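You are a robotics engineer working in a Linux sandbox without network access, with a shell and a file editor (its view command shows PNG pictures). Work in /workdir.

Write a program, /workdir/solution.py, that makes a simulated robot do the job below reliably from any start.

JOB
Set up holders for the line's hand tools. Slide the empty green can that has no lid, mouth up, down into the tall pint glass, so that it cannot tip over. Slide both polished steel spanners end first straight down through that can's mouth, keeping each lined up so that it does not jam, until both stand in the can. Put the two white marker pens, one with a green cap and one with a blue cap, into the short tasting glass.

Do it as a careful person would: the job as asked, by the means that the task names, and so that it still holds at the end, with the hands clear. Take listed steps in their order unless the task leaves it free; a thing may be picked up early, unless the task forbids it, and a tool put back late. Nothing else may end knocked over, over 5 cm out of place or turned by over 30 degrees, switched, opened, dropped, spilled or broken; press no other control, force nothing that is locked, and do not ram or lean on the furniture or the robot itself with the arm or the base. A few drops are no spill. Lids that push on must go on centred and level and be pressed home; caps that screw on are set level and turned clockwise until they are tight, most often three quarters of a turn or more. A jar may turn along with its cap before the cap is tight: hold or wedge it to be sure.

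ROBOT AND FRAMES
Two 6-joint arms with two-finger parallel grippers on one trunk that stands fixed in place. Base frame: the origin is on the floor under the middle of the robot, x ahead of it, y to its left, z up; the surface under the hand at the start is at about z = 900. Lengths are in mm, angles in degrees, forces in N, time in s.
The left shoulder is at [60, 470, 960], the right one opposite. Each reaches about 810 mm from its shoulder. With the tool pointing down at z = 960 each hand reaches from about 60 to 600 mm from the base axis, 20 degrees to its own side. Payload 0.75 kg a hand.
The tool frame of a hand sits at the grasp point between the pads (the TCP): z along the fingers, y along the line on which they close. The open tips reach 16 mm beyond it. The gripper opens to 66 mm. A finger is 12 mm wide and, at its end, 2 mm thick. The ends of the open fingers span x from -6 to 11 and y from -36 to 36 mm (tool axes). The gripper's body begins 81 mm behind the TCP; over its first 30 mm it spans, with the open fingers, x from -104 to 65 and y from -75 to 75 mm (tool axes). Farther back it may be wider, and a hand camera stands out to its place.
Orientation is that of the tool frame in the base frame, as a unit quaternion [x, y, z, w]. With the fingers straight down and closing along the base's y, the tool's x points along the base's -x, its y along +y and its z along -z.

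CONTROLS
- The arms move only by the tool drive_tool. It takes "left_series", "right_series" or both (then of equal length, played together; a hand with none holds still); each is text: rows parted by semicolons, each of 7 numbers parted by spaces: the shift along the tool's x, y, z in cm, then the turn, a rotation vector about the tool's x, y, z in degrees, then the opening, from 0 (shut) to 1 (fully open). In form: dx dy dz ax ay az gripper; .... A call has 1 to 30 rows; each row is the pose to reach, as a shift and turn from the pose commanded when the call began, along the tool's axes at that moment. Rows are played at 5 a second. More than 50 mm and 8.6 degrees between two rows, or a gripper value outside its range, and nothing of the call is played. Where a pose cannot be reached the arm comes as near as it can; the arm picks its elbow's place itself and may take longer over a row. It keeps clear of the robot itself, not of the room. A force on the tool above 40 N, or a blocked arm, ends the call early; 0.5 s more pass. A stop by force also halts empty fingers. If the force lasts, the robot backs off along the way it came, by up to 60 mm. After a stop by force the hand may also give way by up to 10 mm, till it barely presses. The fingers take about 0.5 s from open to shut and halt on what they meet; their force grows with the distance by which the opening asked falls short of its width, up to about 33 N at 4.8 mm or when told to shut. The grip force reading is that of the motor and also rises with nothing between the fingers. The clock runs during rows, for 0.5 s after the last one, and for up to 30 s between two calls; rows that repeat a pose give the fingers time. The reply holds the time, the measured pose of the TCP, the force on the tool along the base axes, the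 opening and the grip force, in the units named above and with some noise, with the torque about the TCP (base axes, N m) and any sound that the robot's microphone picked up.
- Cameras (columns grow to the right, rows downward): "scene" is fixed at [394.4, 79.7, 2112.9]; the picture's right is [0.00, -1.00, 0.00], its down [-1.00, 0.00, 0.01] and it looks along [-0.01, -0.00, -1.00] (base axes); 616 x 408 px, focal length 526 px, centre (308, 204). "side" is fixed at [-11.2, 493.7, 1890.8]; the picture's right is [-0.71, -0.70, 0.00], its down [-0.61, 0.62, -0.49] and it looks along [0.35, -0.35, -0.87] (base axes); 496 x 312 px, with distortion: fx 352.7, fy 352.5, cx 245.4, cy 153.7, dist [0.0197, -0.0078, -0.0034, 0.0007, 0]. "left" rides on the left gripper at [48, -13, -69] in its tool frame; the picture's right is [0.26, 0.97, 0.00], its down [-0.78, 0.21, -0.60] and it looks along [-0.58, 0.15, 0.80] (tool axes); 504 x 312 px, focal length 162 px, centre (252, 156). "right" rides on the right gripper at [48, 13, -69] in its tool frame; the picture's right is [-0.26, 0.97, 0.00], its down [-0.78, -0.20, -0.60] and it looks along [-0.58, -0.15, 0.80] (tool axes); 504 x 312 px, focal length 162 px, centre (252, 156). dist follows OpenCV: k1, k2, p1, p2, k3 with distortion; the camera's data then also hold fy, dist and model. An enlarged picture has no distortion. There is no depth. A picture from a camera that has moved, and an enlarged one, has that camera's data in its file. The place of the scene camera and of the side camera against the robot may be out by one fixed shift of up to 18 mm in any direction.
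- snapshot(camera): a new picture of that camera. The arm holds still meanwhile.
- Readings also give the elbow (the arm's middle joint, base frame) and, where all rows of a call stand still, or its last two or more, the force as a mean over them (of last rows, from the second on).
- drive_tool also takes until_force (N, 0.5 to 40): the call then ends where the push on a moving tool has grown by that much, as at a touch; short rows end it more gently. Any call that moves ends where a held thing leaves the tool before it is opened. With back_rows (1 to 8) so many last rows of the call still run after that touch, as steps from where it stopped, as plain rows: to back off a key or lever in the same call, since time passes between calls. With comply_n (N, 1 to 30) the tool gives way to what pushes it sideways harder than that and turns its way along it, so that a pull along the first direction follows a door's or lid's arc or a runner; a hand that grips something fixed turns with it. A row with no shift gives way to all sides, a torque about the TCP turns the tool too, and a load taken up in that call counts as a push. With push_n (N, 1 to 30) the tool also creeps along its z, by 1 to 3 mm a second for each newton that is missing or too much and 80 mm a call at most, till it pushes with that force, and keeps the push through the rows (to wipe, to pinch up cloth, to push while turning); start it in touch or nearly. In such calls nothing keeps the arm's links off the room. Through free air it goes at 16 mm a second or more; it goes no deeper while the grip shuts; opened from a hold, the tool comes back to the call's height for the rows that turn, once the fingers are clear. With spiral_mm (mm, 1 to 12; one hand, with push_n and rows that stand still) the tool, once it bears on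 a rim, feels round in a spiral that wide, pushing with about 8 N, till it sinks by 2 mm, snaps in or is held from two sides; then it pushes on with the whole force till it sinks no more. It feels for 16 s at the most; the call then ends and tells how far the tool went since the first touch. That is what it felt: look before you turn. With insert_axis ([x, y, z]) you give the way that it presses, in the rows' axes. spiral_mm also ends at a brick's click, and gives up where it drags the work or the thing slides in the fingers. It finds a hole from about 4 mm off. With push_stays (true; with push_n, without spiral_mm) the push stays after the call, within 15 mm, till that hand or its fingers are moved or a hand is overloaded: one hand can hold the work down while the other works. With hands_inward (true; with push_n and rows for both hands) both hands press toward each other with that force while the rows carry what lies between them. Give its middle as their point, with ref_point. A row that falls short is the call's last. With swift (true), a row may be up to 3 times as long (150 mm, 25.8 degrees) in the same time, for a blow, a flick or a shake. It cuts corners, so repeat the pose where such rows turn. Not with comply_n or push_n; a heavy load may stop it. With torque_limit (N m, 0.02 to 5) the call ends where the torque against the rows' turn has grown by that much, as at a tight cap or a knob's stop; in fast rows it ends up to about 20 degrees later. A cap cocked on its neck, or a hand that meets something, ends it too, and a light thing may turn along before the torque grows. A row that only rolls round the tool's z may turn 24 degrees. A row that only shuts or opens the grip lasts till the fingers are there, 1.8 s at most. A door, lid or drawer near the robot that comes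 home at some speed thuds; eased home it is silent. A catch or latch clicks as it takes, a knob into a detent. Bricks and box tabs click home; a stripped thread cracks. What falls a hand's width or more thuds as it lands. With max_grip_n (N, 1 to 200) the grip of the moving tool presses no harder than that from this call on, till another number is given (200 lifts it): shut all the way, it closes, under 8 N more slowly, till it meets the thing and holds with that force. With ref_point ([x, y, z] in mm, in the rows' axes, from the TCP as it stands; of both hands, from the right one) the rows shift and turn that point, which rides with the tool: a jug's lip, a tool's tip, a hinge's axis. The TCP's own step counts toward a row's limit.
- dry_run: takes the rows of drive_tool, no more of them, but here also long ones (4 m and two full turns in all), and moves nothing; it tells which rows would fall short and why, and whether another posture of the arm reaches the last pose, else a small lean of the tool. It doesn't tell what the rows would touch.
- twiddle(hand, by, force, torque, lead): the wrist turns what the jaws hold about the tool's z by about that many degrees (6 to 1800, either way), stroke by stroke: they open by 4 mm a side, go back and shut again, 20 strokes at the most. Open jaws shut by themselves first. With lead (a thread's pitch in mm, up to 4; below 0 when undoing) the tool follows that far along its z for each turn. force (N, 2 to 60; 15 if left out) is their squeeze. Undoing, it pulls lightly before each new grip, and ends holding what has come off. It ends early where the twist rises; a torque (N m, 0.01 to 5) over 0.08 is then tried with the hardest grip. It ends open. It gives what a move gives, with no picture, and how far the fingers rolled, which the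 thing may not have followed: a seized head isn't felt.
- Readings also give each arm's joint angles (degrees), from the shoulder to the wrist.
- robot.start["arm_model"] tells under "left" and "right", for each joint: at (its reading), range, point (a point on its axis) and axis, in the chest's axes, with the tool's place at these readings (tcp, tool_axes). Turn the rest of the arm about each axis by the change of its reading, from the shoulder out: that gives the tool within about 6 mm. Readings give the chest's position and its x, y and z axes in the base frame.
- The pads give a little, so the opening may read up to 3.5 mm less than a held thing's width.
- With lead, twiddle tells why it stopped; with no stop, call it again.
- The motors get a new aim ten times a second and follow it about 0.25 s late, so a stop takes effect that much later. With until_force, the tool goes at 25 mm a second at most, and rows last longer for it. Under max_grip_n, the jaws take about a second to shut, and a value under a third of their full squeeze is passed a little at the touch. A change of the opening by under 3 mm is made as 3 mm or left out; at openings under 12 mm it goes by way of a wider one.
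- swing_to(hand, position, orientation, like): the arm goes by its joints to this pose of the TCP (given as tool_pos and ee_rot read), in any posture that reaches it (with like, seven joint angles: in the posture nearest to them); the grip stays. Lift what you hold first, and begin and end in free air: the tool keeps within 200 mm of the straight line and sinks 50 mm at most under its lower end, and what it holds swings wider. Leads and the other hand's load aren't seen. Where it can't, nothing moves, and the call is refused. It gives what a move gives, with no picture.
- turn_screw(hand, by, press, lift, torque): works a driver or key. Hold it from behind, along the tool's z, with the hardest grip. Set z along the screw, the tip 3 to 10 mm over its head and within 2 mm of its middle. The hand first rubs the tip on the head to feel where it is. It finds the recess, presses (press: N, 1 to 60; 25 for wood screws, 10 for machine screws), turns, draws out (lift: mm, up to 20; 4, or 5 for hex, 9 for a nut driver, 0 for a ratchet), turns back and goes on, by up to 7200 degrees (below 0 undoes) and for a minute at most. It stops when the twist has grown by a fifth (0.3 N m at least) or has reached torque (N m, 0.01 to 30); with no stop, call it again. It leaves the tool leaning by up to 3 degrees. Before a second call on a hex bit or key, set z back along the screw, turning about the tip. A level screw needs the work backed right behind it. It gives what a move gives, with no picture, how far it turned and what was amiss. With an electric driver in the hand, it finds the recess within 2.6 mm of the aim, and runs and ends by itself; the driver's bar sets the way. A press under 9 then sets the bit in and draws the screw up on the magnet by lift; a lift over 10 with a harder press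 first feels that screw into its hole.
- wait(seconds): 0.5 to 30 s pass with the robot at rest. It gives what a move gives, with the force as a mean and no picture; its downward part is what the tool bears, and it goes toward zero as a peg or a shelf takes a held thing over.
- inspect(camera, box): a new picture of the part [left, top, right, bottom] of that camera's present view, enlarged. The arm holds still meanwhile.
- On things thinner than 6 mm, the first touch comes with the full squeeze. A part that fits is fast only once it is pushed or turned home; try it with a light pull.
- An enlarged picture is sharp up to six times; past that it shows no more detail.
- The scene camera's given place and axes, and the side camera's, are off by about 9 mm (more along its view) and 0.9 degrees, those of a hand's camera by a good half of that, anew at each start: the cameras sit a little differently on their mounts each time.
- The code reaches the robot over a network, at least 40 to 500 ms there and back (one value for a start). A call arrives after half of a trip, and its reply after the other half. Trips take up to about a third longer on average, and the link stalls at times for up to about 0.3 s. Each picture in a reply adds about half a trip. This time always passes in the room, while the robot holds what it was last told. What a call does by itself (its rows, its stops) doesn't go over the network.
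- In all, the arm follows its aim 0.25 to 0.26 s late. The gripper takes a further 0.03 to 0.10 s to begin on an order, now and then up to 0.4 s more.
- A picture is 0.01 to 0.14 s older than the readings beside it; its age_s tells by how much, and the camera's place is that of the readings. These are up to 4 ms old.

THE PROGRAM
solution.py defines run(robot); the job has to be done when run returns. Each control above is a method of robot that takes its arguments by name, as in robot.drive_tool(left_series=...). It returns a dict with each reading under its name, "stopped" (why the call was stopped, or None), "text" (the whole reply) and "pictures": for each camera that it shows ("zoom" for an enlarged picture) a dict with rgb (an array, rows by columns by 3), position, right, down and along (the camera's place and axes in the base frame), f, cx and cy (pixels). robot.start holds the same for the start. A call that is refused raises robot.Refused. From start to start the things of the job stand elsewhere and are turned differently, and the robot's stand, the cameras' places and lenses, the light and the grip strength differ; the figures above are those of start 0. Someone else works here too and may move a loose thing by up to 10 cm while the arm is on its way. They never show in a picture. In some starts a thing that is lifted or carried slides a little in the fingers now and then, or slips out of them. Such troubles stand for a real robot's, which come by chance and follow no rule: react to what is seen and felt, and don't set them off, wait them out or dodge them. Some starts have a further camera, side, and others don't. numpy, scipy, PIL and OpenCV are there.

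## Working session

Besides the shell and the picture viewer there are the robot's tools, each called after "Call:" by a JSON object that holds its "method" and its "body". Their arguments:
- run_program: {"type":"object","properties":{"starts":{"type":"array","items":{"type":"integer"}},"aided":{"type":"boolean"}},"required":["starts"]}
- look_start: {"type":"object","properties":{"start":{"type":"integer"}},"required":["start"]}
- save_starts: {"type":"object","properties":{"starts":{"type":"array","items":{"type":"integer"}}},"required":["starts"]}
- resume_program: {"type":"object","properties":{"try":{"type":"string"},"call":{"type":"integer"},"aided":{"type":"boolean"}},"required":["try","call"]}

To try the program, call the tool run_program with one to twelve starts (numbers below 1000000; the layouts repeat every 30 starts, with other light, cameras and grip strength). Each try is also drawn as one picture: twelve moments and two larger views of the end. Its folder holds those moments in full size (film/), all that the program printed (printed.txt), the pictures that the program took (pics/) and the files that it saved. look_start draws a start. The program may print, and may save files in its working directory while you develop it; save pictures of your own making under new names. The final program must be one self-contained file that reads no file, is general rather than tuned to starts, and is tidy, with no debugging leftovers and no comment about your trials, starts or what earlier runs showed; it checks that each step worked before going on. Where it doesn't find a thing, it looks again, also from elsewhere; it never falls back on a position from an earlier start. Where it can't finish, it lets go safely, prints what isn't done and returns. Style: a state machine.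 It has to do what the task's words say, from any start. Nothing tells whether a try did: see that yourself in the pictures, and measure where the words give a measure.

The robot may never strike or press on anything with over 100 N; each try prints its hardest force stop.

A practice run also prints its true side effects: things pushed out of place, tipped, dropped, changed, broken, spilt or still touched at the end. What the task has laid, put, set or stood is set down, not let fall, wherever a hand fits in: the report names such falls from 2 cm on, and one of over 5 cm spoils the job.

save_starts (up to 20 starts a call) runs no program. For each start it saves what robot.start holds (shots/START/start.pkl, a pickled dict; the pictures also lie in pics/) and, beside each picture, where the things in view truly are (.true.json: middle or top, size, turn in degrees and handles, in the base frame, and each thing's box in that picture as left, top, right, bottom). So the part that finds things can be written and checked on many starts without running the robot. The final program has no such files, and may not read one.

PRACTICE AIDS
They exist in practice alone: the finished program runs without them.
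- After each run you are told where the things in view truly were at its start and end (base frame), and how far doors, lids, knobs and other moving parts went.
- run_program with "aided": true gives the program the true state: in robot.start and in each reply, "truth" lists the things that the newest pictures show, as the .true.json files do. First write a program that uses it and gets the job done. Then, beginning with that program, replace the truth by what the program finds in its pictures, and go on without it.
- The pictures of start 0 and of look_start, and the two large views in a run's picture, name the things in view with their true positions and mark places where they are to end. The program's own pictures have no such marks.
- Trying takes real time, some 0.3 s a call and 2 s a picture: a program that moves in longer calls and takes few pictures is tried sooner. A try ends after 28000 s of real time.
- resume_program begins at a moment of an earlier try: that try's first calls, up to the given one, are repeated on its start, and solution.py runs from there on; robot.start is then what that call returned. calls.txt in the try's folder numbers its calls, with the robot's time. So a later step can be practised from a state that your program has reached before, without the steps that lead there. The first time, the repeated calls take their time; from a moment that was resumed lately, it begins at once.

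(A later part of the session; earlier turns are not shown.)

```bash
cd /workdir && cat src/55_bench.py
```

```text
# ------------------------------------------------------ what is on the bench

SURE = {PINT: 0.38, TASTING: 0.38, CAN: 0.28, SPANNER: 0.26, PEN: 0.33}    # likeness that counts as found
SURPLUS = 0.1       # so much more, if all are accounted for
MISTRUST = 0.05     # so much more for each time that a closer look found nothing there


def refit(thing, looks, shift, angle=0.0, rounds=9):
    """Fits a thing that stands or lies on the bench."""
    level = pose(thing.centre, turn(UP, 0 if thing.upright else bearing(thing.axis)))
    shifts = np.broadcast_to(shift, 2)
    return fit(thing, looks, [*shifts, 0, 0, 0, 0 if thing.upright else angle], level, rounds)


def candidates(look, model, count):
    """Things like a model that a look may show, each with its likeness."""
    turns = [np.eye(3)] if model.upright else [np.eye(3), turn(UP, 180)]
    turns += [turn(EX, 180), turn(EY, 180)] if model.kind is SPANNER else []
    found = []
    for spot in filter(look.commands, spots(look, model, count)):
        fitted = [refit(Thing(spot.kind, spot.frame @ pose(axes=way)), [look], 3 if model.upright else (10, 3), 2, 6)
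                  for way in turns]
        found.append(max(((likeness(look, thing), thing) for thing in fitted), key=lambda entry: entry[0]))
    return sorted(found, key=lambda entry: -entry[0])


def overlap(a, b):
    """Whether two things would have to be in the same place."""
    lines = [thing.centre[:2] + np.outer(np.linspace(-0.4, 0.4, 17) * thing.kind.length, thing.axis[:2]) for thing in (a, b)]
    gaps = np.linalg.norm(lines[0][:, None] - lines[1], axis=2).min(1)
    reach = 0.55 * (a.kind.radius + b.kind.radius)
    return gaps.min() < reach if a.upright or b.upright else np.mean(gaps < reach) > 0.4


def evidence(looks, thing, blur=0.1):
    """By how many mm more of a thing's outline meet edges than by chance, over several looks."""
    return sum(look.evidence(thing, thing.frame[None], blur / look.scale(thing))[0] * look.scale(thing) for look in looks)


def sight(thing, views, hiding=(), level=0.0, doubt=0.0):
    """A thing as some views show it above a level, close to where it was; None if it is not there.

    It counts as unmoved unless the evidence grows by the share doubt."""
    looks = [Look(view, hiding, level=level) for view in views]
    seen = fit(thing, looks, [1.5 * (len(views) > 1), 5, 5, 0, 0, 0]) if thing.upright else refit(thing, looks, 6, 3)
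    if evidence(looks, seen) < (1 + doubt) * evidence(looks, thing):
        seen = thing
    return seen if max(likeness(look, seen) for look in looks) > 0.8 * SURE[thing.kind] else None


def sight_held(thing, grip, views, behind=()):
    """A held thing as some views show it, though it may have slid or turned; None if they do not show it.

    grip is the frame of the grip on it: x along the thing, y across the fingers."""
    looks = [Look(view, behind=behind) for view in views]
    close, far = [3, 2, 2.5, 1.5, 5, 1.5], [12, 2, 4, 3, 18, 6]
    seated, slid = fit(thing, looks, close, grip), fit(thing, looks, far, grip, 14)
    slid = fit(slid, looks, close, slid.frame @ inverse(thing.frame) @ grip)
    seen = slid if evidence(looks, slid) > 1.07 * evidence(looks, seated) + 4 else seated
    return seen if agreement(looks, seen) > 0.27 else None


def find_can(view):
    """The open can, and the pint glass too if the can stands in it; an empty list if there is none."""
    look = Look(view)
    on_bench, raised = (candidates(look, Thing.standing(CAN, (0, 0), TABLE + lift), 3) for lift in (0, PINT.floor))
    for score, can in raised[:1]:
        pint = sight(Thing.standing(PINT, can.centre), [view], [can])
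        if score > 0.8 * SURE[CAN] and pint and pint.holds(can):
            return [can, pint]
    if not on_bench or on_bench[0][0] < SURE[CAN]:
        on_bench = candidates(look, Thing.lying(CAN, (0, 0), 0), 12)
    return [can for score, can in on_bench[:1] if score > SURE[CAN]]


def leaning_in(holder, kind, foot, toward, top=1, across=EX):
    """A rod that stands on a holder's floor, that far from its middle, and points to a place."""
    foot = holder.end(-1) + holder.kind.floor * holder.axis + foot
    up = unit(toward - foot)
    return Thing(kind, pose(foot + up * kind.length / 2, axes_along(top * up, across)))


def pens_in(glass, views):
    """The pens that stand in a glass, one of each colour at most."""
    looks, best = [Look(view) for view in views], {}
    for top, way, (foot, rim) in itertools.product((-1, 1), range(0, 360, 45), ((10, 18), (-12, 27))):
        guess = leaning_in(glass, PEN, foot * heading(way), glass.end() + rim * heading(way), top)
        pen = fit(guess, looks, [2.5, 8, 8, 0, 7, 7], rounds=7)
        met = sum(np.prod(look.match(pen)) for look in looks)
        colour = next(filter(None, (cap_colour(look, pen) for look in looks)), None)
        if colour and glass.holds(pen) and agreement(looks, pen) > 0.3 and met > best.get(colour, [0])[0]:
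            best[colour] = met, Thing(PEN, pen.frame, colour)
    return [pen for _, pen in best.values()]


def has_arrived(holder, view, backdrop):
    """Whether something now stands out of a holder's mouth that an earlier view did not show; None if they cannot tell."""
    over = np.vstack([circle(holder.kind.length / 2 + 12, radius) for radius in range(4, 25, 4)])
    shades = Look(changes(view, backdrop)).colours(place(holder.frame, over))
    if len(shades) > 30 and np.mean(shades > 80) > 0.05:
        return True
    return False if len(shades) > 0.85 * len(over) else None


def glints_in(can, view):
    """Points where steel stands out over the can's dark mouth and even rim, as seen from above."""
    mouth = can.end()
    grid = level_grid(mouth - 32.2, mouth + 32.2, 0.5, mouth[2])
    grey = cv2.GaussianBlur(view.sample(view.rgb, grid).mean(2), (0, 0), 1)
    x, y, _ = np.moveaxis(grid - mouth, -1, 0)
    radius = np.hypot(x, y)
    dx, dy = np.gradient(grey / np.percentile(grey[(radius > 26) & (radius < 29)], 75))
    contrast = np.where(radius < 22, np.hypot(dx, dy), np.abs(x * dy - y * dx) / radius)
    return view.on_level(view.project(grid[(contrast > 0.08) & (radius < 30)]), mouth[2] + 14)


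def spanner_in(can, views, placed):
    """How a spanner that was placed in the can has come to rest, by some views, the last one from overhead."""
    glints = glints_in(can, views[-1])
    looks = [Look(view, behind=[can], level=can.top[2], shaft=can) for view in views]
    foot, top = (placed.foot - can.foot) * [1, 1, 0], math.copysign(1, placed.axis[2])

    def support(guess, blur=0.1):
        return evidence(looks, guess, blur) + 0.08 * np.sum(guess.distance(glints) < 1.5)

    guesses = [leaning_in(can, SPANNER, foot, can.top + (23 - 7 * abs(heading(twist)[1])) * heading(way), top, heading(way + twist))
               for way in range(0, 360, 12) for twist in range(0, 360, 30)]
    guesses = sorted(guesses, key=lambda guess: -support(guess, 1.5))[:10]
    return max(guesses + [fit(guess, looks, [1.5, 2, 2, 10, 2, 2], pose(guess.top, guess.frame[:3, :3]), 7) for guess in guesses],
               key=support)


class Bench:
    """What is known of the things."""

    def __init__(self):
        self.free = []                              # holders, and rods that lie
        self.stowed = {SPANNER: [], PEN: []}        # placed from the mouths of their holders
        self.phantoms = []                          # things that a closer look did not bear out
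        self.clutter = None

    def of(self, kind):
        return [thing for thing in self.free if thing.kind is kind]

    def holder_for(self, kind):
        return next(iter(self.of(HOLDER_FOR[kind])), None)

    def inside(self, kind):
        """The things of a kind that stand in their holder. A rod that turns up on the bench is not among them."""
        holder = self.holder_for(kind)
        if holder is None:
            return []
        if kind is CAN:
            return [can for can in self.of(CAN) if holder.holds(can)]
        return [thing.moved(pose(holder.end())) for thing in self.stowed[kind][:COUNT[kind] - len(self.of(kind))]]

    def contents(self, holder):
        return [thing for kind, vessel in HOLDER_FOR.items() if vessel is holder.kind for thing in self.inside(kind)]

    def waiting(self, kind):
        return [thing for thing in self.of(kind) if thing not in self.inside(kind)]

    @property
    def things(self):
        return self.free + self.inside(SPANNER) + self.inside(PEN)

    def replace(self, old, new=None):
        self.free = [thing for thing in self.free if thing is not old] + [new] * (new is not None)

    def dismiss(self, thing):
        self.replace(thing)
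        self.phantoms.append(thing)

    def mistrust(self, thing):
        return MISTRUST * sum(other.kind is thing.kind and overlap(thing, other) for other in self.phantoms)

    def stow(self, kind, rods):
        self.stowed[kind] = [rod.moved(pose(-self.holder_for(kind).end())) for rod in rods]

    def take(self, thing):
        if thing.kind in self.stowed:
            self.stow(thing.kind, self.inside(thing.kind))
        self.replace(thing)

    def put_in(self, thing):
        if thing.kind is CAN:
            self.free.append(thing)
        else:
            self.stow(thing.kind, self.inside(thing.kind) + [thing])

    def missing(self):
        """The kinds of which not all things are accounted for."""
        return [kind for kind, count in COUNT.items() if len(self.of(kind)) + len(self.stowed.get(kind, ())) < count]

    def confirm(self, thing, views, hiding=(), doubt=0.0):
        """A thing as some views show it, noted in its place; None, with nothing changed, if they do not show it.

        The foot of a can in the pint glass wedges in the middle of the glass."""
        glass = self.holder_for(CAN) if thing in self.inside(CAN) else None
        seen = sight(thing, views, [*hiding, *self.contents(thing)], glass.top[2] if glass else 0.0, doubt)
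        if seen and glass:
            axis = unit(seen.top - glass.foot - PINT.floor * UP)
            seen = Thing(CAN, pose(seen.top - axis * CAN.length / 2, axes_along(axis, EX)))
        self.replace(thing, seen or thing)
        return seen

    def recheck(self, view):
        """Forgets the things that are no longer where they were, as far as a view can tell."""
        look = Look(view)
        for thing in sorted(self.free, key=lambda thing: thing.kind is CAN):
            if look.sees(thing.skin()).mean() > 0.7 and not self.confirm(thing, [view]):
                self.replace(thing)

    def search(self, view, kinds):
        """Adds what a view shows of some kinds."""
        if CAN in kinds:
            for thing in find_can(view):
                self.replace(next(iter(self.of(thing.kind)), None), thing)
        look = Look(view, self.of(CAN) + self.inside(PEN))
        for kind in (PINT, TASTING, PEN, SPANNER):
            if kind in kinds and len(self.of(kind)) < COUNT[kind]:
                model = Thing.standing(kind, (0, 0)) if kind.bore else Thing.lying(kind, (0, 0), 0)
                found = [(score - self.mistrust(thing), thing) for score, thing in candidates(look, model, 4 if kind.bore else 24)]
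                for score, thing in sorted(found, key=lambda entry: -entry[0]):
                    clash = any(overlap(thing, other) and not thing.holds(other) for other in self.free)
                    needed = SURE[kind] + (0.0 if kind in self.missing() else SURPLUS)
                    if score > needed and len(self.of(kind)) < COUNT[kind] and not clash:
                        self.free.append(thing)

    def note_clutter(self, view):
        """Marks what is strongly coloured and none of the job's: the crate, the controls and the like."""
        hsv = cv2.cvtColor(cv2.GaussianBlur(view.rgb, (0, 0), 2), cv2.COLOR_RGB2HSV)
        others = Look(view, self.things).clear > 0
        marks = cv2.morphologyEx(np.uint8((hsv[..., 1] > 125) & (hsv[..., 2] > 60) & others), cv2.MORPH_OPEN, np.ones((7, 7)))
        gaps = cv2.distanceTransform(1 - marks, cv2.DIST_L2, 3) * (view.eye[2] - TABLE) / view.f
        self.clutter = View(np.float32(np.clip(1.3 - gaps / 35, 0, 1)), view.frame, view.f, view.centre)

    def risk(self, points):
        """Grows with the low points that may be in clutter: they, and the bench under them, show among it."""
        low = points[points[:, 2] < TABLE + 190]
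        if self.clutter is None or not len(low):
            return 0.0
        under = low * [1, 1, 0] + TABLE * UP
        return 8 * float(self.clutter.sample(self.clutter.rgb, np.array([low, under])).min(0).max())
```

```bash
cd /workdir && cat src/60_planner.py
```

```text
# ---------------------------------------------------------------- planning

@dataclass(frozen=True)
class Handling:
    """How a kind of thing is gripped and which way it takes into its holder."""
    grips: dict         # by the end that is to be on top
    force: float
    mass: float
    stance: tuple = (0, 0)  # of the first in its holder: how far its foot is set aside, and its lean to that side
    lanes: tuple = ()       # how far from the holder's axis the second may go down
    spread: float = 0.0     # how much farther out its foot goes on the way


@dataclass(frozen=True)
class Grip:
    spot: tuple         # on the thing
    widths: tuple       # between these the opening shows a good grip
    before: float       # the opening before the grip
    after: float        # the opening that lets the thing go beside another


HANDLING = {
    CAN: Handling({1: Grip((42, 0, 0), (54, 64.5), 66, 66)}, 4.5, 0.02),
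    SPANNER: Handling({-1: Grip((-74.5, 0, 0), (16, 22), 40, 33), 1: Grip((71.5, 1.6, 0), (25, 32), 50, 44)},
                      200, 0.08, (-3, 8.5), (6, 11), 8),
    PEN: Handling({top: Grip((46 * top, 0, 0), (13, 21), 38, 32) for top in (-1, 1)}, 20, 0.02, (7, 11), (13, 19)),
}
HOVER, ABOVE, ENTRY = 65.0, 32.0, 8.0
EASY, HARD = 12.0, 35.0     # costs of a transfer


@dataclass
class Pick:
    cost: float
    way: list               # poses: hover, near, grasp
    lift: np.ndarray        # pose
    width: float
    hold: Hold
    arm: Arm = None
    hover: np.ndarray = None    # posture

    def moved(self, frame):
        return replace(self, way=[frame @ at for at in self.way], lift=frame @ self.lift)


@dataclass
class Put:
    yaw: float
    lane: np.ndarray        # offset from the holder's axis
    width: float            # the opening that lets the thing go
    way: list = None        # poses: above, entry, half way, end
    path: list = None       # postures along it
    drop: float = 0.0       # what the thing then lacks of the floor
    cost: float = 0.0


def straddle(spot, axes, width, clear, most=math.inf):
    """The pose of fingers round a spot, with their tips that clear of the bench; and how far past the spot the tips are."""
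    tips = np.array([(x, y * (width / 2 + 2.5), TIP_Z) for x in TIP_EDGES for y in (-1, 1)]) - TIP
    depth = min(most, (spot[2] - TABLE - clear + (tips @ axes[2]).min()) / -axes[2, 2])
    return pose(spot - axes @ (TIP - depth * UP), axes), depth


def rod_picks(thing, inward):
    """Ways to take a lying spanner or pen from above, near one of its ends."""
    rolls = (0, -8, 8, -16, 16) if thing.kind is PEN else (0,)
    for top, flip, tilt, roll, skew in itertools.product((-1, 1), (0, 180), range(-32, 41, 8), rolls, (0, -8, 8)):
        grip = HANDLING[thing.kind].grips[top]
        spot = place(thing.frame, grip.spot)
        yaw = bearing(-top * thing.axis) + skew
        axes = turn(heading(yaw), roll) @ tool_axes(yaw, tilt, 180 + flip)
        width = grip.before - 7 * (abs(roll) > 10)
        grasp, _ = straddle(spot, axes, width, 1.0 if thing.kind is PEN else -2.0)
        hold = Hold(thing.moved(pose(spot, turn(UP, skew)) @ pose(-spot)), grasp, top)
        cost = flip / 120 + (tilt / 24) ** 2 + (roll / 10) ** 2 + abs(skew) / 5
        for back in (0, 30):
            hover = shifted(grasp, HOVER * UP + back * inward)
            yield Pick(cost + back / 60, [hover, shifted(grasp, 20 * UP), grasp], hover, width, hold)


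def lying_can_picks(can, inward):
    """Ways to take a lying can from above, where the bench backs it while the fingertips pass."""
    for under, flip, tilt, roll in itertools.product((28, 77, 120), (0, 180), range(-56, 57, 8), (0, -12, 12, -22, 22, -32, 32)):
        yaw = bearing(-can.axis)
        axes = turn(can.axis, roll) @ tool_axes(yaw, tilt, 180 + flip)
        grasp, depth = straddle(can.end() - under * can.axis, axes, 66, 3.0, 24)
        near = shifted(grasp, (depth + 25) * (turn(can.axis, roll) @ UP))
        lift = shifted(grasp, HOVER * UP + 30 * inward)
        cost = abs(under - 28) / 50 + flip / 120 + (tilt / 24) ** 2 + (roll / 12) ** 2
        yield Pick(cost, [shifted(near, 35 * UP + 20 * inward), near, grasp], lift, 66.0, Hold(can, grasp, 1))


def standing_can_picks(can, inward):
    """Ways to take a standing can by its body. The gap is wide enough only deep in the fingers, so they come over its top."""
    for off, side, pitch in itertools.product(range(-45, 46, 15), (1, 0), (74, 82, 90, 98)):
        front = heading(bearing(-inward) + off)
        axes = tool_axes(bearing(front), pitch, 0 if side else 180)
        edge = axes @ [-EDGE_SLOPES[side], 0, 1]
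        corner = can.end() - 35 * UP + 31 * edge / (edge @ front)
        grasp = pose(corner - axes @ [TIP_EDGES[side], 0, TIP_Z], axes)
        near = shifted(grasp, 48 * UP)
        cost = abs(off) / 30 + (1 - side) * 2 + ((pitch - 86) / 10) ** 2
        yield Pick(cost, [shifted(near, -85 * front), near, grasp], shifted(grasp, HOVER * UP), 66.0, Hold(can, grasp, 1))


class Planner:
    """Chooses grips, ways into holders, places to watch from and routes."""

    def __init__(self, arms, bench):
        self.arms, self.bench = arms, bench
        self.blocked_lanes = []                     # where the thing in hand has met something on its way down
        self.failed_grips = collections.Counter()   # by kind and end

    def clearance(self, points, ignore=()):
        near = [thing.distance(points).min() for thing in self.bench.things if thing not in ignore]
        return min(near + [points[:, 2].min() - TABLE])

    def rate(self, pick, arm, thing):
        """Fills in how an arm does a pick and what that adds to its cost; tells whether it can."""
        hover, near, grasp = pick.way
        q = arm.posture(grasp)
        back = q is not None and arm.through(q, [near, hover], 40)
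        up = back and arm.through(q, [pick.lift], 40)
        if not up:
            return False
        fingers = np.vstack([place(at, finger_points(pick.width)) for at in np.linspace(near, grasp, 6)])
        room = min([other.distance(fingers).min() for other in self.bench.things if other is not thing] + [99])
        points = np.vstack([arm_points(arm, p, HAND_BODY) for p in [q] + back + up])
        space = self.clearance(np.vstack([points, place(hover, finger_points(66))]))
        pick.arm, pick.hover = arm, back[-1]
        pick.cost += (1.5 * max(arm.strain(q), arm.strain(back[0])) + 0.3 * arm.strain(pick.hover)
                      + max(0, (12 - room) / 4) ** 2 + max(0, (25 - space) / 10) ** 2 + self.bench.risk(points)
                      + self.failed_grips[thing.kind, pick.hold.top] ** 2)
        return room > 3 and space > 7

    def picks(self, thing):
        """The picks that one arm or the other can do, the cheapest first."""
        ways = rod_picks if thing.kind is not CAN else standing_can_picks if thing.upright else lying_can_picks
        waiting = [(pick, arm) for arm in self.arms for pick in ways(thing, heading(bearing(arm.shoulder - thing.centre)))]
        rated = []
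        for pick, arm in sorted(waiting, key=lambda entry: entry[0].cost):
            while rated and rated[0].cost <= pick.cost:
                yield rated.pop(0)
            if self.rate(pick, arm, thing):
                bisect.insort(rated, pick, key=lambda pick: pick.cost)
        yield from rated

    def lane(self, hold, holder, inside, yaw):
        """The offset from a holder's axis at which a held thing best passes the rim and what stands in it."""
        handling, floor = HANDLING[hold.thing.kind], holder.kind.length - holder.kind.floor
        tool = hold.tool_pose(holder.end(), holder.axis, yaw)
        skin = hold.thing.moved(tool).skin()
        foot = skin[(skin - holder.end()) @ holder.axis < 5]
        fingers = place(tool, finger_points(handling.grips[hold.top].after)) - floor * holder.axis
        swept = np.vstack([fingers] + [foot - depth * holder.axis for depth in np.linspace(-30, floor, 14)])
        leeway = 0.06 * np.maximum(holder.end()[2] - swept[:, 2], 0)    # deep down a touch does no harm
        lanes = np.array([reach * heading(way) for reach in handling.lanes for way in range(0, 360, 20)])
        room = np.min([(thing.distance(swept + lanes[:, None]) + leeway).min(1) for thing in inside], axis=0)
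        rim = holder.kind.bore - 2 - np.linalg.norm(foot + lanes[:, None] - holder.end(), axis=2).max(1)
        tried = sum(8 * (np.linalg.norm(lanes - lane, axis=1) < 9) for lane in self.blocked_lanes)
        return lanes[np.argmax(np.minimum(room, rim) + 0.2 * room - tried)]

    def way_in(self, arm, hold, holder, inside, put, tilt):
        """A put with the poses that take a held thing from above a holder down to its floor, or None."""
        kind, handling = hold.thing.kind, HANDLING[hold.thing.kind]
        inward = heading(bearing(arm.shoulder - holder.centre))
        side = unit(put.lane) if inside else heading(put.yaw + (90 * arm.side if kind is PEN else 0))

        def station(depth, aside=0.0, lean=0.0, tilt=0.0):
            up = unit(holder.axis + side * math.tan(math.radians(lean)) + inward * math.tan(math.radians(tilt)))
            return hold.tool_pose(holder.end() - depth * holder.axis + put.lane + aside * side, up, put.yaw)

        floor = holder.kind.length - holder.kind.floor
        aside, lean = handling.stance
        if inside:
            widest = np.linalg.norm((hold.thing.moved(station(0)).skin() - holder.end())[:, :2], axis=1).max()
            aside = np.clip(holder.kind.bore + 3 - widest, 0, handling.spread)
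            lean = -math.degrees(aside / floor)
        dip = kind.radius * math.sin(math.radians(tilt))
        over = max([ABOVE] + [thing.top[2] - holder.end()[2] + 22 for thing in inside])
        way = [station(-over - dip, tilt=1.3 * tilt), station(-ENTRY - dip, tilt=tilt), station(0.45 * floor, aside / 2, lean / 2)]
        fingers = np.vstack([finger_points(width) for width in np.linspace(handling.grips[hold.top].widths[0] + 2, put.width, 3)])
        for drop in range(0, 44, 2):
            end = station(floor - drop, aside, lean)
            points = place(end, fingers)
            if min(thing.distance(points).min() for thing in [holder, *inside]) > 3:
                return replace(put, way=way + [end], drop=drop)
        return None

    def put_for(self, arm, hold, holder, inside, like=None):
        """The best way for a held thing into a holder, or None; like is a put whose heading and lane are to stay."""
        radial = bearing(holder.centre - arm.shoulder)
        yaws = [like.yaw] if like else radial + np.array([0, -12, 12, -24, 24, -40, 40, -60, 60])
        best, after = None, HANDLING[hold.thing.kind].grips[hold.top].after
        for cost, yaw, tilt in sorted((abs(yaw - radial) / 25 + (tilt / 4) ** 2, yaw, tilt)
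                                      for yaw in yaws for tilt in (0, 4, 8, 12, 17)):
            if best and cost >= best.cost:
                break
            put = like or (Put(yaw, self.lane(hold, holder, inside, yaw), after) if inside else Put(yaw, np.zeros(3), max(after, 58)))
            put = self.way_in(arm, hold, holder, inside, put, tilt)
            q = arm.posture(put.way[0]) if put else None
            path = q is not None and arm.through(q, put.way[1:], 35)
            if not path:
                continue
            points = np.vstack([arm_points(arm, p, HAND_BODY) for p in path])
            space = self.clearance(points)
            cost += (put.drop / 8 + max(0, (put.drop - 8) / 2) ** 2 + max(map(arm.strain, path))
                     + 0.3 * arm.strain(q) + max(0, (25 - space) / 10) ** 2 + self.bench.risk(points))
            if space > 7 and (best is None or cost < best.cost):
                best = replace(put, path=[q] + path, cost=cost)
        return best

    def transfer(self, thing, holder, inside):
        """The best pick from which the thing can go straight into the holder, and its cost."""
        best, lowest, puts = None, math.inf, {}
        for pick in self.picks(thing):
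            if pick.cost >= lowest:
                break
            key = (pick.arm.name, pick.hold.top, *np.round(pick.hold.up[[0, 2]], 1), round(np.linalg.norm(pick.hold.foot) / 30))
            if key not in puts:
                puts[key] = self.put_for(pick.arm, pick.hold, holder, inside)
            if puts[key] and pick.cost + puts[key].cost < lowest:
                best, lowest = pick, pick.cost + puts[key].cost
        return best, lowest

    def relocation(self, thing, holder, inside):
        """A pick, and the change of frame that puts the thing where it has an easy transfer; or None twice."""
        picks = list(self.picks(thing))
        picks = [pick for arm in self.arms for pick in [pick for pick in picks if pick.arm is arm][:6]]
        shoulder = min((arm.shoulder for arm in self.arms), key=lambda shoulder: np.linalg.norm(shoulder - holder.centre))
        spots = [spot for spot in level_grid((340, -320), (560, 330), 40.0, thing.centre[2]).reshape(-1, 3)
                 if np.linalg.norm(spot - shoulder) < (680 if thing.upright else 520)]
        others = [other for other in self.bench.things if other is not thing]
        planner = Planner(self.arms, copy.copy(self.bench))

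        def way_to(spot):
            for off in (0, -30, 30, -60, 60, -90, 90, -120, 120, -150, 150, 180):
                frame = pose(spot, turn(UP, bearing(shoulder - spot) + off - bearing(thing.axis))) @ pose(-thing.centre)
                there = thing.moved(frame)
                if there.skin()[:, 0].min() > 300 and min(other.distance(there.skin()).min() for other in others) > 25:
                    planner.bench.free = [there if other is thing else other for other in self.bench.free]
                    for pick in sorted(picks, key=lambda pick: pick.cost):
                        if planner.rate(pick.moved(frame), pick.arm, there):
                            return planner.transfer(there, holder, inside)[1], pick, frame
            return math.inf, None, None

        best = (HARD, None, None)
        for spot in sorted(spots, key=lambda spot: np.linalg.norm(spot - thing.centre)):
            best = min(best, way_to(spot), key=lambda way: way[0])
            if best[0] < EASY:
                break
        return best[1:]

    def lookout(self, arm, target, headings, avoid, spare=()):
        """A posture from which a hand's camera sees a point from the side, near one of some headings."""
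        radial = bearing(target - arm.shoulder)
        eye = (arm.camera @ nudge(arm.errors[12:]))[:3, 3]
        options = []
        for off, dip, distance, roll in itertools.product(range(-45, 46, 15), (12, 22, 32), range(240, 521, 40), (-90, 90)):
            yaw = radial + off
            cost = distance / 50 + min(wrap(yaw - wanted) ** 2 for wanted in headings) / 400 + ((dip - 24) / 12) ** 2
            options.append((cost + sum(3 * (abs(wrap(yaw - used)) < 12) for used in spare), yaw, dip, distance, roll))
        best, lowest = arm.home, math.inf
        for cost, yaw, dip, distance, roll in sorted(options):
            if cost >= lowest:
                break
            sight = tool_axes(yaw, 90 - dip, roll)
            axes = sight @ turn(EY, 12)
            q = arm.posture(pose(target - distance * sight[:, 2] - axes @ eye, axes))
            if q is None:
                continue
            points = arm_points(arm, q, riders())
            line = target - np.outer(np.arange(90, distance, 20), sight[:, 2])
            gap = np.linalg.norm(points[:, None] - avoid, axis=2).min() if len(avoid) else 999
            total = cost + 0.3 * arm.strain(q) + self.bench.risk(points) + 5 * (self.clearance(line) < 25)
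            if self.clearance(points) > 45 and gap > 90 and total < lowest:
                best, lowest = q, total
        return best

    def route(self, arm, goal, hold=None, avoid=()):
        """Postures by which an arm gets to a goal, lifted as far as it takes to keep well clear."""
        riding = riders(hold)
        feet = hold.swung_feet() if hold and hold.thing.kind is SPANNER else None

        def leg(a, b):
            count = max(2, math.ceil(np.abs((b - a) / [3, 3, 3, 8, 6, 10]).max()))
            danger = 0.0
            for share in np.arange(1, count + 1) / count:
                q = a + (b - a) * share
                points = arm_points(arm, q, riding)
                space = self.clearance(points)
                if len(avoid):
                    space = min(space, np.linalg.norm(points[:, None] - avoid, axis=2).min() - 30)
                danger += max(0, (55 - space) / 25) ** 2 + 1000 * (space < 5) + self.bench.risk(points)
                if feet is not None:
                    danger += max(0, (30 - self.clearance(place(arm.pose_at(q), feet))) / 25) ** 2
            return danger

        lifts = [np.array([0, -back, bend, 0, 0, 0]) for back, bend in ((0, 0), (8, 0), (16, 0), (28, 0), (20, 12), (36, 18))]
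        starts = [(leg(arm.q, arm.q + lift) if lift.any() else 0, arm.q + lift) for lift in lifts]
        ends = [(leg(goal + lift, goal) if lift.any() else 0, goal + lift) for lift in lifts]
        routes = [(up + leg(a, b) + down + (arm.q - a + goal - b)[1] / 16, [a, b, goal])
                  for (up, a), (down, b) in itertools.product(starts, ends) if min(a[1], b[1]) > arm.limits[1, 0] + 5]
        danger, stops = min(routes, key=lambda route: route[0])
        if danger >= 1000:
            raise Trouble(f"no clear route for the {arm.name} arm")
        return [b for a, b in zip([arm.q] + stops, stops) if np.abs(b - a).max() > 0.01]
```

```bash
cd /workdir && cat src/80_job.py
```

```text
# ------------------------------------------------------------------ the job

State = enum.Enum("State", "CALIBRATE SURVEY SEARCH PEER CHOOSE APPROACH GRASP CARRY ALIGN PLUMB INSERT "
                           "RELEASE VERIFY RECOVER SET_DOWN FINISH DONE")
MOST_ATTEMPTS = 10      # picks for the things of one kind
MOST_RETRIES = 5        # new goes at its holder with a thing in hand


class Job:
    """The state machine: each state is the method of its name, and returns the next state."""

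    def __init__(self, robot):
        self.arms = [Arm(robot, name) for name in ("left", "right")]
        self.cameras = Cameras(robot, self.arms)
        self.bench = Bench()
        self.planner = Planner(self.arms, self.bench)
        self.worker, self.watcher = self.arms
        self.thing = self.pick = self.put = None    # the thing being moved, as it lay, and the plans for it
        self.detour = None                          # change of frame to a handier place, if it is first to go there
        self.seat = self.hold = None                # the hold as it was made, and as last seen; None with an empty hand
        self.way_out = []                           # poses by which the worker gets back into free air
        self.lookouts = []                          # headings from which the watcher has looked at this thing
        self.backdrops = []                         # the holder without this thing, seen by the watcher and from overhead
        self.attempts = collections.Counter()
        self.retries = self.setbacks = 0
        self.calibrated, self.plumbed, self.given_up = False, False, []

    def step(self, state):
        try:
            return getattr(self, state.name.lower())()
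        except (Trouble, self.cameras.robot.Refused) as trouble:
            print(f"{state.name.lower()}: {trouble}")
            self.setbacks += 1
            return State.RECOVER if self.setbacks < 6 else State.FINISH

    # helpers

    @property
    def handling(self):
        return HANDLING[self.thing.kind]

    @property
    def grip(self):
        return self.handling.grips[self.pick.hold.top]

    @property
    def holder(self):
        return self.bench.holder_for(self.thing.kind)

    @property
    def held(self):
        return self.hold.thing.moved(self.worker.pose)

    def other(self, arm):
        return self.arms[1 - self.arms.index(arm)]

    def travel(self, arm, goal):
        """Takes an arm to a posture, clear of the things and of the other arm."""
        other = self.other(arm)
        hold = self.hold if arm is self.worker else None
        if np.abs(goal - arm.goal).max() > 0.01:
            avoid = arm_points(other, other.q, riders(None if hold else self.hold))
            arm.swing(self.planner.route(arm, goal, hold, avoid), 0.55 if hold else 1.0)
            arm.rest()

    def go_home(self):
        for arm in sorted(self.arms, key=lambda arm: arm is self.worker):
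            self.travel(arm, arm.home)

    def leave(self):
        """Takes the worker along its way out."""
        while self.way_out:
            self.worker.glide(self.way_out.pop(0), step=8)

    def let_go(self, width):
        self.hold, self.worker.load = None, 0.0
        self.worker.set_grip(width)
        if self.worker.opening < width - 6:
            raise Trouble("the fingers did not open")

    def check_hold(self):
        if self.worker.opening < 0.5 * self.grip.widths[0]:
            raise Trouble(f"the {self.thing.kind.name} has slipped out of the fingers")

    def update_hold(self, views):
        """Measures how the thing sits in the fingers, by the worker's camera and some views; tells whether it can."""
        arm = self.worker
        views = [*views, self.cameras.close_up(self.held.around(20), arm)]
        arm.wait()
        self.check_hold()
        thing = self.seat.thing.moved(arm.pose)
        grip = pose(place(thing.frame, self.grip.spot), axes_along(thing.axis, arm.pose[:3, 2]))
        seen = sight_held(thing, grip, views, [self.holder])
        if seen:
            self.hold = Hold(seen, arm.pose, self.hold.top)
        return seen is not None

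    def plan_put(self, like=None):
        return self.planner.put_for(self.worker, self.hold, self.holder, self.bench.inside(self.thing.kind), like)

    def look_at_holder(self):
        """Views of the holder's mouth and of the room for the thing above it: the watcher's, and from overhead."""
        mouth = self.holder.end()
        span = np.vstack([mouth - 20 * UP + 48 * CUBE, mouth + (self.thing.kind.length + 45) * UP + 30 * CUBE])
        return [self.cameras.close_up(span, camera) for camera in (self.watcher, None)]

    def try_again(self, state, reason):
        print(f"{self.thing.kind.name}: {reason}")
        self.retries += 1
        self.leave()
        return state if self.retries <= MOST_RETRIES else State.SET_DOWN

    # states

    def calibrate(self):
        """Both hands look at the bench from several postures, to learn where they truly are."""
        overview, glimpses = self.cameras.overview(), []
        for outward in (0, 8, -8):
            for arm in self.arms:
                for q in CALIBRATION_POSTURES + [outward, 0, 0, 0, 0, 0]:
                    arm.swing([q])
                    arm.rest()
                    glimpses.append(self.cameras.glimpse(arm))
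                arm.swing([arm.home])
            good = [arm for arm, _, _ in self.cameras.calibrate(overview, glimpses)]
            if min(map(good.count, self.arms)) >= 5:
                self.calibrated = True
                return State.SURVEY
        print("the hands' cameras could not be matched with the overhead camera")
        return State.FINISH

    def survey(self):
        """With both arms at home, finds all things from overhead."""
        self.go_home()
        view = self.cameras.overview()
        self.bench.recheck(view)
        self.bench.search(view, self.bench.missing() + [SPANNER, PEN])
        self.bench.note_clutter(view)
        return State.PEER if self.bench.missing() == self.given_up or not self.bench.missing() else State.SEARCH

    def search(self):
        """Looks for what is missing: from overhead with an arm moved aside, and through that arm's camera."""
        for arm in self.arms:
            for q in SEARCH_POSTURES:
                for camera in (arm, None):
                    if self.bench.missing():
                        self.travel(arm, q)
                        self.bench.search(self.cameras.overview(camera), self.bench.missing())
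            self.travel(arm, arm.home)
        self.given_up = self.bench.missing()
        return State.PEER

    def peer(self):
        """The two ends of a lying can look alike from overhead: a hand's camera tells the dark mouth from the bottom."""
        can = next((can for can in self.bench.of(CAN) if not can.upright), None)
        if can is None:
            return State.CHOOSE
        for arm, sign in sorted(itertools.product(self.arms, (1, -1)),
                                key=lambda way: angle_between(way[0].shoulder - can.centre, way[1] * can.axis)):
            other = self.other(arm)
            avoid = arm_points(other, other.q, riders())
            self.travel(arm, self.planner.lookout(arm, can.end(sign), [bearing(-sign * can.axis)], avoid))
            shade = end_shade(Look(self.cameras.close_up(can.around(15), arm)), can, sign)
            self.travel(arm, arm.home)
            if shade is not None:
                if (shade < 0.5) != (sign > 0):
                    self.bench.replace(can, Thing(CAN, can.frame @ pose(axes=turn(UP, 180))))
                break
        return State.CHOOSE

    def choose(self):
        """Takes the next thing in the job's order, and plans its transfer."""
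        for kind in HOLDER_FOR:
            holder = self.bench.holder_for(kind)
            if holder is None or self.attempts[kind] >= MOST_ATTEMPTS or (kind is SPANNER and not self.bench.inside(CAN)):
                continue
            self.planner.blocked_lanes = []
            plans = [(*self.planner.transfer(thing, holder, self.bench.inside(kind)), thing) for thing in self.bench.waiting(kind)]
            self.pick, cost, self.thing = min(plans, key=lambda plan: plan[1], default=(None, 0, None))
            pick, self.detour = self.planner.relocation(self.thing, holder, self.bench.inside(kind)) if cost > HARD else (None, None)
            self.pick = pick or self.pick
            if self.pick:
                self.worker, self.watcher = self.pick.arm, self.other(self.pick.arm)
                self.attempts[kind] += 1
                self.retries = self.setbacks = 0
                self.put, self.lookouts, self.plumbed = None, [], False
                return State.APPROACH
            if self.thing:      # out of reach, or no such thing at all
                self.attempts[kind] += 4
                self.bench.dismiss(self.thing)
                return State.SURVEY
        return State.FINISH

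    def approach(self):
        """Brings the open fingers round the thing, checking its place before each move."""
        arm, kind = self.worker, self.thing.kind
        self.travel(arm, self.pick.hover)
        arm.grip = self.pick.width / 66
        for station, step, within in ((1, 12, 1.2), (2, 4, 3.6 if kind is SPANNER else 1.2)):
            for camera in (None, arm) if kind is CAN else (arm, None):
                seen = self.bench.confirm(self.thing, [self.cameras.close_up(self.thing.around(12), camera)])
                if seen:
                    break
            else:
                self.bench.dismiss(self.thing)
                raise Trouble(f"the {kind.name} is no longer where it was")
            self.pick = self.pick.moved(seen.frame @ inverse(self.thing.frame))
            self.thing = seen
            arm.glide(self.pick.way[station - 1], step=4)
            self.way_out = self.pick.way[station - 1::-1]
            arm.glide(self.pick.way[station], step=step)
            arm.settle(within, TIP, 5 if station == 1 else 2)
        if kind is SPANNER:         # the fingertips rest on the bench
            arm.let_be()
            arm.rest()
        return State.GRASP

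    def grasp(self):
        """Shuts the fingers, lifts the thing, and checks by the opening that they hold it."""
        arm, kind = self.worker, self.thing.kind
        arm.set_grip(0, self.handling.force)
        if not self.grip.widths[0] < arm.opening < self.grip.widths[1]:
            self.planner.failed_grips[kind, self.pick.hold.top] += 1
            raise Trouble(f"the fingers shut to {arm.opening:.0f} mm, which is no good grip on the {kind.name}")
        self.seat = self.hold = Hold(self.pick.hold.thing.moved(self.pick.way[-1]), arm.pose, self.pick.hold.top)
        arm.load = self.handling.mass
        self.bench.take(self.thing)
        self.way_out = [self.pick.lift]
        self.leave()
        self.check_hold()
        if self.detour is None:
            return State.CARRY
        self.thing, self.pick = self.thing.moved(self.detour), self.pick.moved(self.detour)
        return State.SET_DOWN

    def carry(self):
        """Takes the other hand to where it sees the holder from the side, and then the thing upright over the holder."""
        self.put = self.plan_put()
        if self.put is None:
            raise Trouble(f"held like this, the {self.thing.kind.name} cannot be got into the {self.holder.kind.name}")
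        postures = [*np.linspace(self.worker.q, self.put.path[0], 6), *self.put.path]
        avoid = np.vstack([arm_points(self.worker, q, riders(self.hold)) for q in postures])
        across = self.put.yaw + np.array([-75, 75])
        self.travel(self.watcher, self.planner.lookout(self.watcher, self.holder.end() + 55 * UP, across, avoid, self.lookouts))
        self.lookouts.append(bearing(self.holder.end() - self.watcher.eye_frame[:3, 3]))
        self.watcher.wait(1.0)
        self.backdrops = self.look_at_holder()
        for view in self.backdrops:
            view.screens.append(self.held.around(15))
        if not self.bench.confirm(self.holder, self.backdrops, doubt=0.2 if self.retries else 0.0):
            self.find_holder()
            return self.try_again(State.CARRY, "its holder is not where it was")
        self.travel(self.worker, self.put.path[0])
        return State.ALIGN

    def align(self):
        """Measures thing and holder together and corrects, first well above the mouth and then just over it."""
        arm, station, planned = self.worker, 0, self.put
        for within in np.linspace(3, 5, 8):
            views = self.look_at_holder()
            seen = self.update_hold([changes(views[0], self.backdrops[0]), *views])
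            swung = not seen or angle_between(self.hold.up, self.seat.up) > 7
            if swung and self.thing.kind is SPANNER and self.put is planned and not self.plumbed:
                return State.PLUMB
            if not seen:
                return self.try_again(State.CARRY, "it is not seen in the fingers")
            if not self.bench.confirm(self.holder, views, [self.held], doubt=0.2):
                self.find_holder()
                return self.try_again(State.CARRY, "its holder is not where it was")
            put = self.plan_put(planned)
            if put is None or put.cost > planned.cost + 8:
                return self.try_again(State.CARRY, "it takes another way in")
            self.put, wanted = put, self.hold.thing.moved(put.way[station])
            off = np.linalg.norm((wanted.foot - self.held.foot) * [1, 1, 0.3])
            if off < within and angle_between(wanted.axis, self.held.axis) < within:
                if station == 1:
                    return State.INSERT
                station = 1
            elif off > 9:
                station = 0
                rise = max(0, (self.hold.thing.moved(put.way[0]).foot - self.held.foot)[2])
                arm.glide(shifted(arm.pose, rise * UP), step=6)
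            if station == 0 and np.abs(put.path[0] - arm.q).max() > 30:
                self.travel(arm, put.path[0])
            arm.glide(put.way[station], step=6)
            self.way_out = self.put.way[:1]
            arm.settle(1.5, self.hold.foot)
        return self.try_again(State.CARRY, "it does not come into line")

    def plumb(self):
        """Eases the grip for a moment, so that a spanner that has swung in the fingers hangs straight down again."""
        for force in (12, 7, 4, 3, self.handling.force):
            self.worker.set_grip(0, force)
        self.hold, self.plumbed = self.seat, True
        return State.ALIGN

    def find_holder(self):
        """Looks for the holder round where it was."""
        holder = self.holder
        around = holder.centre + [150, 150, 80] * CUBE
        self.bench.replace(holder)
        for camera in (None, self.watcher):
            self.bench.search(self.cameras.close_up(around, camera), [holder.kind])
            if self.holder:
                return
        self.bench.replace(None, holder)
        raise Trouble(f"the {holder.kind.name} is not to be seen")

    def insert(self):
        """Slides the thing down in short moves, and backs out if the hand stays behind."""
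        arm, way = self.worker, self.put.way
        slack = 0.0     # how far friction alone holds the hand back
        for leg, stride in ((1, 8), (2, 12)):
            count = math.ceil(np.linalg.norm(way[leg + 1][:3, 3] - way[leg][:3, 3]) / stride)
            for i in range(count):
                arm.glide(blend(way[leg], way[leg + 1], (i + 1) / count), step=4)
                self.check_hold()
                lag, depth = -arm.miss(self.hold.foot)[2], (self.holder.end() - self.held.foot)[2]
                if depth < -6:
                    slack = min(max(slack, lag), 6)
                if lag > (14 if depth > 15 else 8 + slack):
                    self.planner.blocked_lanes.append(self.put.lane)
                    self.way_out = way[leg::-1]
                    return self.try_again(State.CARRY, "it met something on its way down")
        if lag > 6:
            arm.glide(shifted(arm.pose, -3 * UP))
        return State.RELEASE

    def release(self):
        """Opens the fingers, raises them off the thing, and draws them back."""
        clear = shifted(self.worker.pose, (50 if self.thing.kind is CAN else 35) * UP)
        self.way_out = [clear, shifted(clear, 45 * heading(self.put.yaw + 180) + 20 * UP)]
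        self.bench.put_in(self.hold.thing.moved(self.put.way[-1]))
        self.let_go(self.put.width)
        self.leave()
        self.worker.grip = 1.0
        return State.VERIFY

    def verify(self):
        """With the worker out of the way, looks whether the thing stands in its holder."""
        kind = self.thing.kind
        *earlier, expected = self.bench.inside(kind)
        self.travel(self.worker, self.worker.home)
        views = self.look_at_holder()
        if kind is CAN:
            if not self.bench.confirm(expected, views):
                self.bench.replace(expected)
        elif holder := self.bench.confirm(self.holder, views):
            if kind is PEN:
                self.bench.stow(PEN, {pen.colour: pen for pen in earlier + pens_in(holder, views)}.values())
            else:
                self.bench.stow(SPANNER, earlier)
                verdicts = [has_arrived(holder, *pair) for pair in zip(views, self.backdrops)]
                if True in verdicts or None in verdicts:
                    self.bench.put_in(expected if earlier else spanner_in(holder, views, expected))
        if len(self.bench.inside(kind)) <= len(earlier):
            print(f"{kind.name}: it is not seen in its holder")
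        return State.SURVEY

    def recover(self):
        """Gets the worker back into free air. A thing that it still holds is to be put back."""
        for arm in self.arms:
            arm.wait()
            if arm.lost:
                arm.take_stock()
        if not self.calibrated:
            return State.CALIBRATE
        if self.hold and self.worker.opening > 0.5 * self.grip.widths[0]:
            self.leave()
            return State.SET_DOWN
        if self.hold and self.put and np.linalg.norm((self.held.foot - self.holder.end())[:2]) < self.holder.kind.bore:
            return State.RELEASE        # it has slipped out right over its holder
        if self.worker.grip == 0:
            self.let_go(self.pick.width)
        self.leave()
        self.worker.grip = 1.0
        return State.SURVEY

    def set_down(self):
        """Puts the thing on the bench: back where it was taken from, or at the end of its detour."""
        arm = self.worker
        self.travel(self.watcher, self.watcher.home)
        level = self.thing.frame @ inverse(self.hold.thing.frame)
        level = shifted(level, max(0, TABLE - place(level, finger_points(arm.opening))[:, 2].min()) * UP)
        inward = heading(bearing(arm.shoulder - self.thing.centre))
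        for down, back in itertools.product((level, self.pick.way[-1]), (0, 30, 60, 100)):
            hanging = max(0, TABLE - self.hold.thing.moved(down).skin()[:, 2].min())
            above = shifted(down, (HOVER + hanging) * UP + back * inward)
            over = arm.posture(above, margin=1.0)
            if (over is not None and arm.through(over, [down], 20, margin=1.0)
                    and self.planner.clearance(arm_points(arm, over, riders(self.hold))) > 7):
                break
        else:
            raise Trouble(f"there is no way to put the {self.thing.kind.name} down")
        self.travel(arm, over)
        self.way_out = [above]
        arm.glide(down, step=6)
        self.way_out = [down @ inverse(self.pick.way[-1]) @ at for at in self.pick.way[1::-1]]
        self.let_go(self.pick.width)
        self.bench.replace(None, self.thing)
        self.leave()
        arm.grip = 1.0
        return State.SURVEY

    def finish(self):
        """Clears the hands, and tells what is not done."""
        for action in [self.set_down, self.go_home] if self.hold else [self.go_home]:
            try:
                action()
            except (Trouble, self.cameras.robot.Refused) as trouble:
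                print(f"finish: {trouble}")
        undone = [f"{COUNT[kind] - len(self.bench.inside(kind))} {kind.name}(s) not in the {holder.name}"
                  for kind, holder in HOLDER_FOR.items() if len(self.bench.inside(kind)) < COUNT[kind]]
        print("not done: " + "; ".join(undone) if undone else "done")
        return State.DONE


def run(robot):
    job, state = Job(robot), State.CALIBRATE
    while state is not State.DONE:
        state = job.step(state)
```

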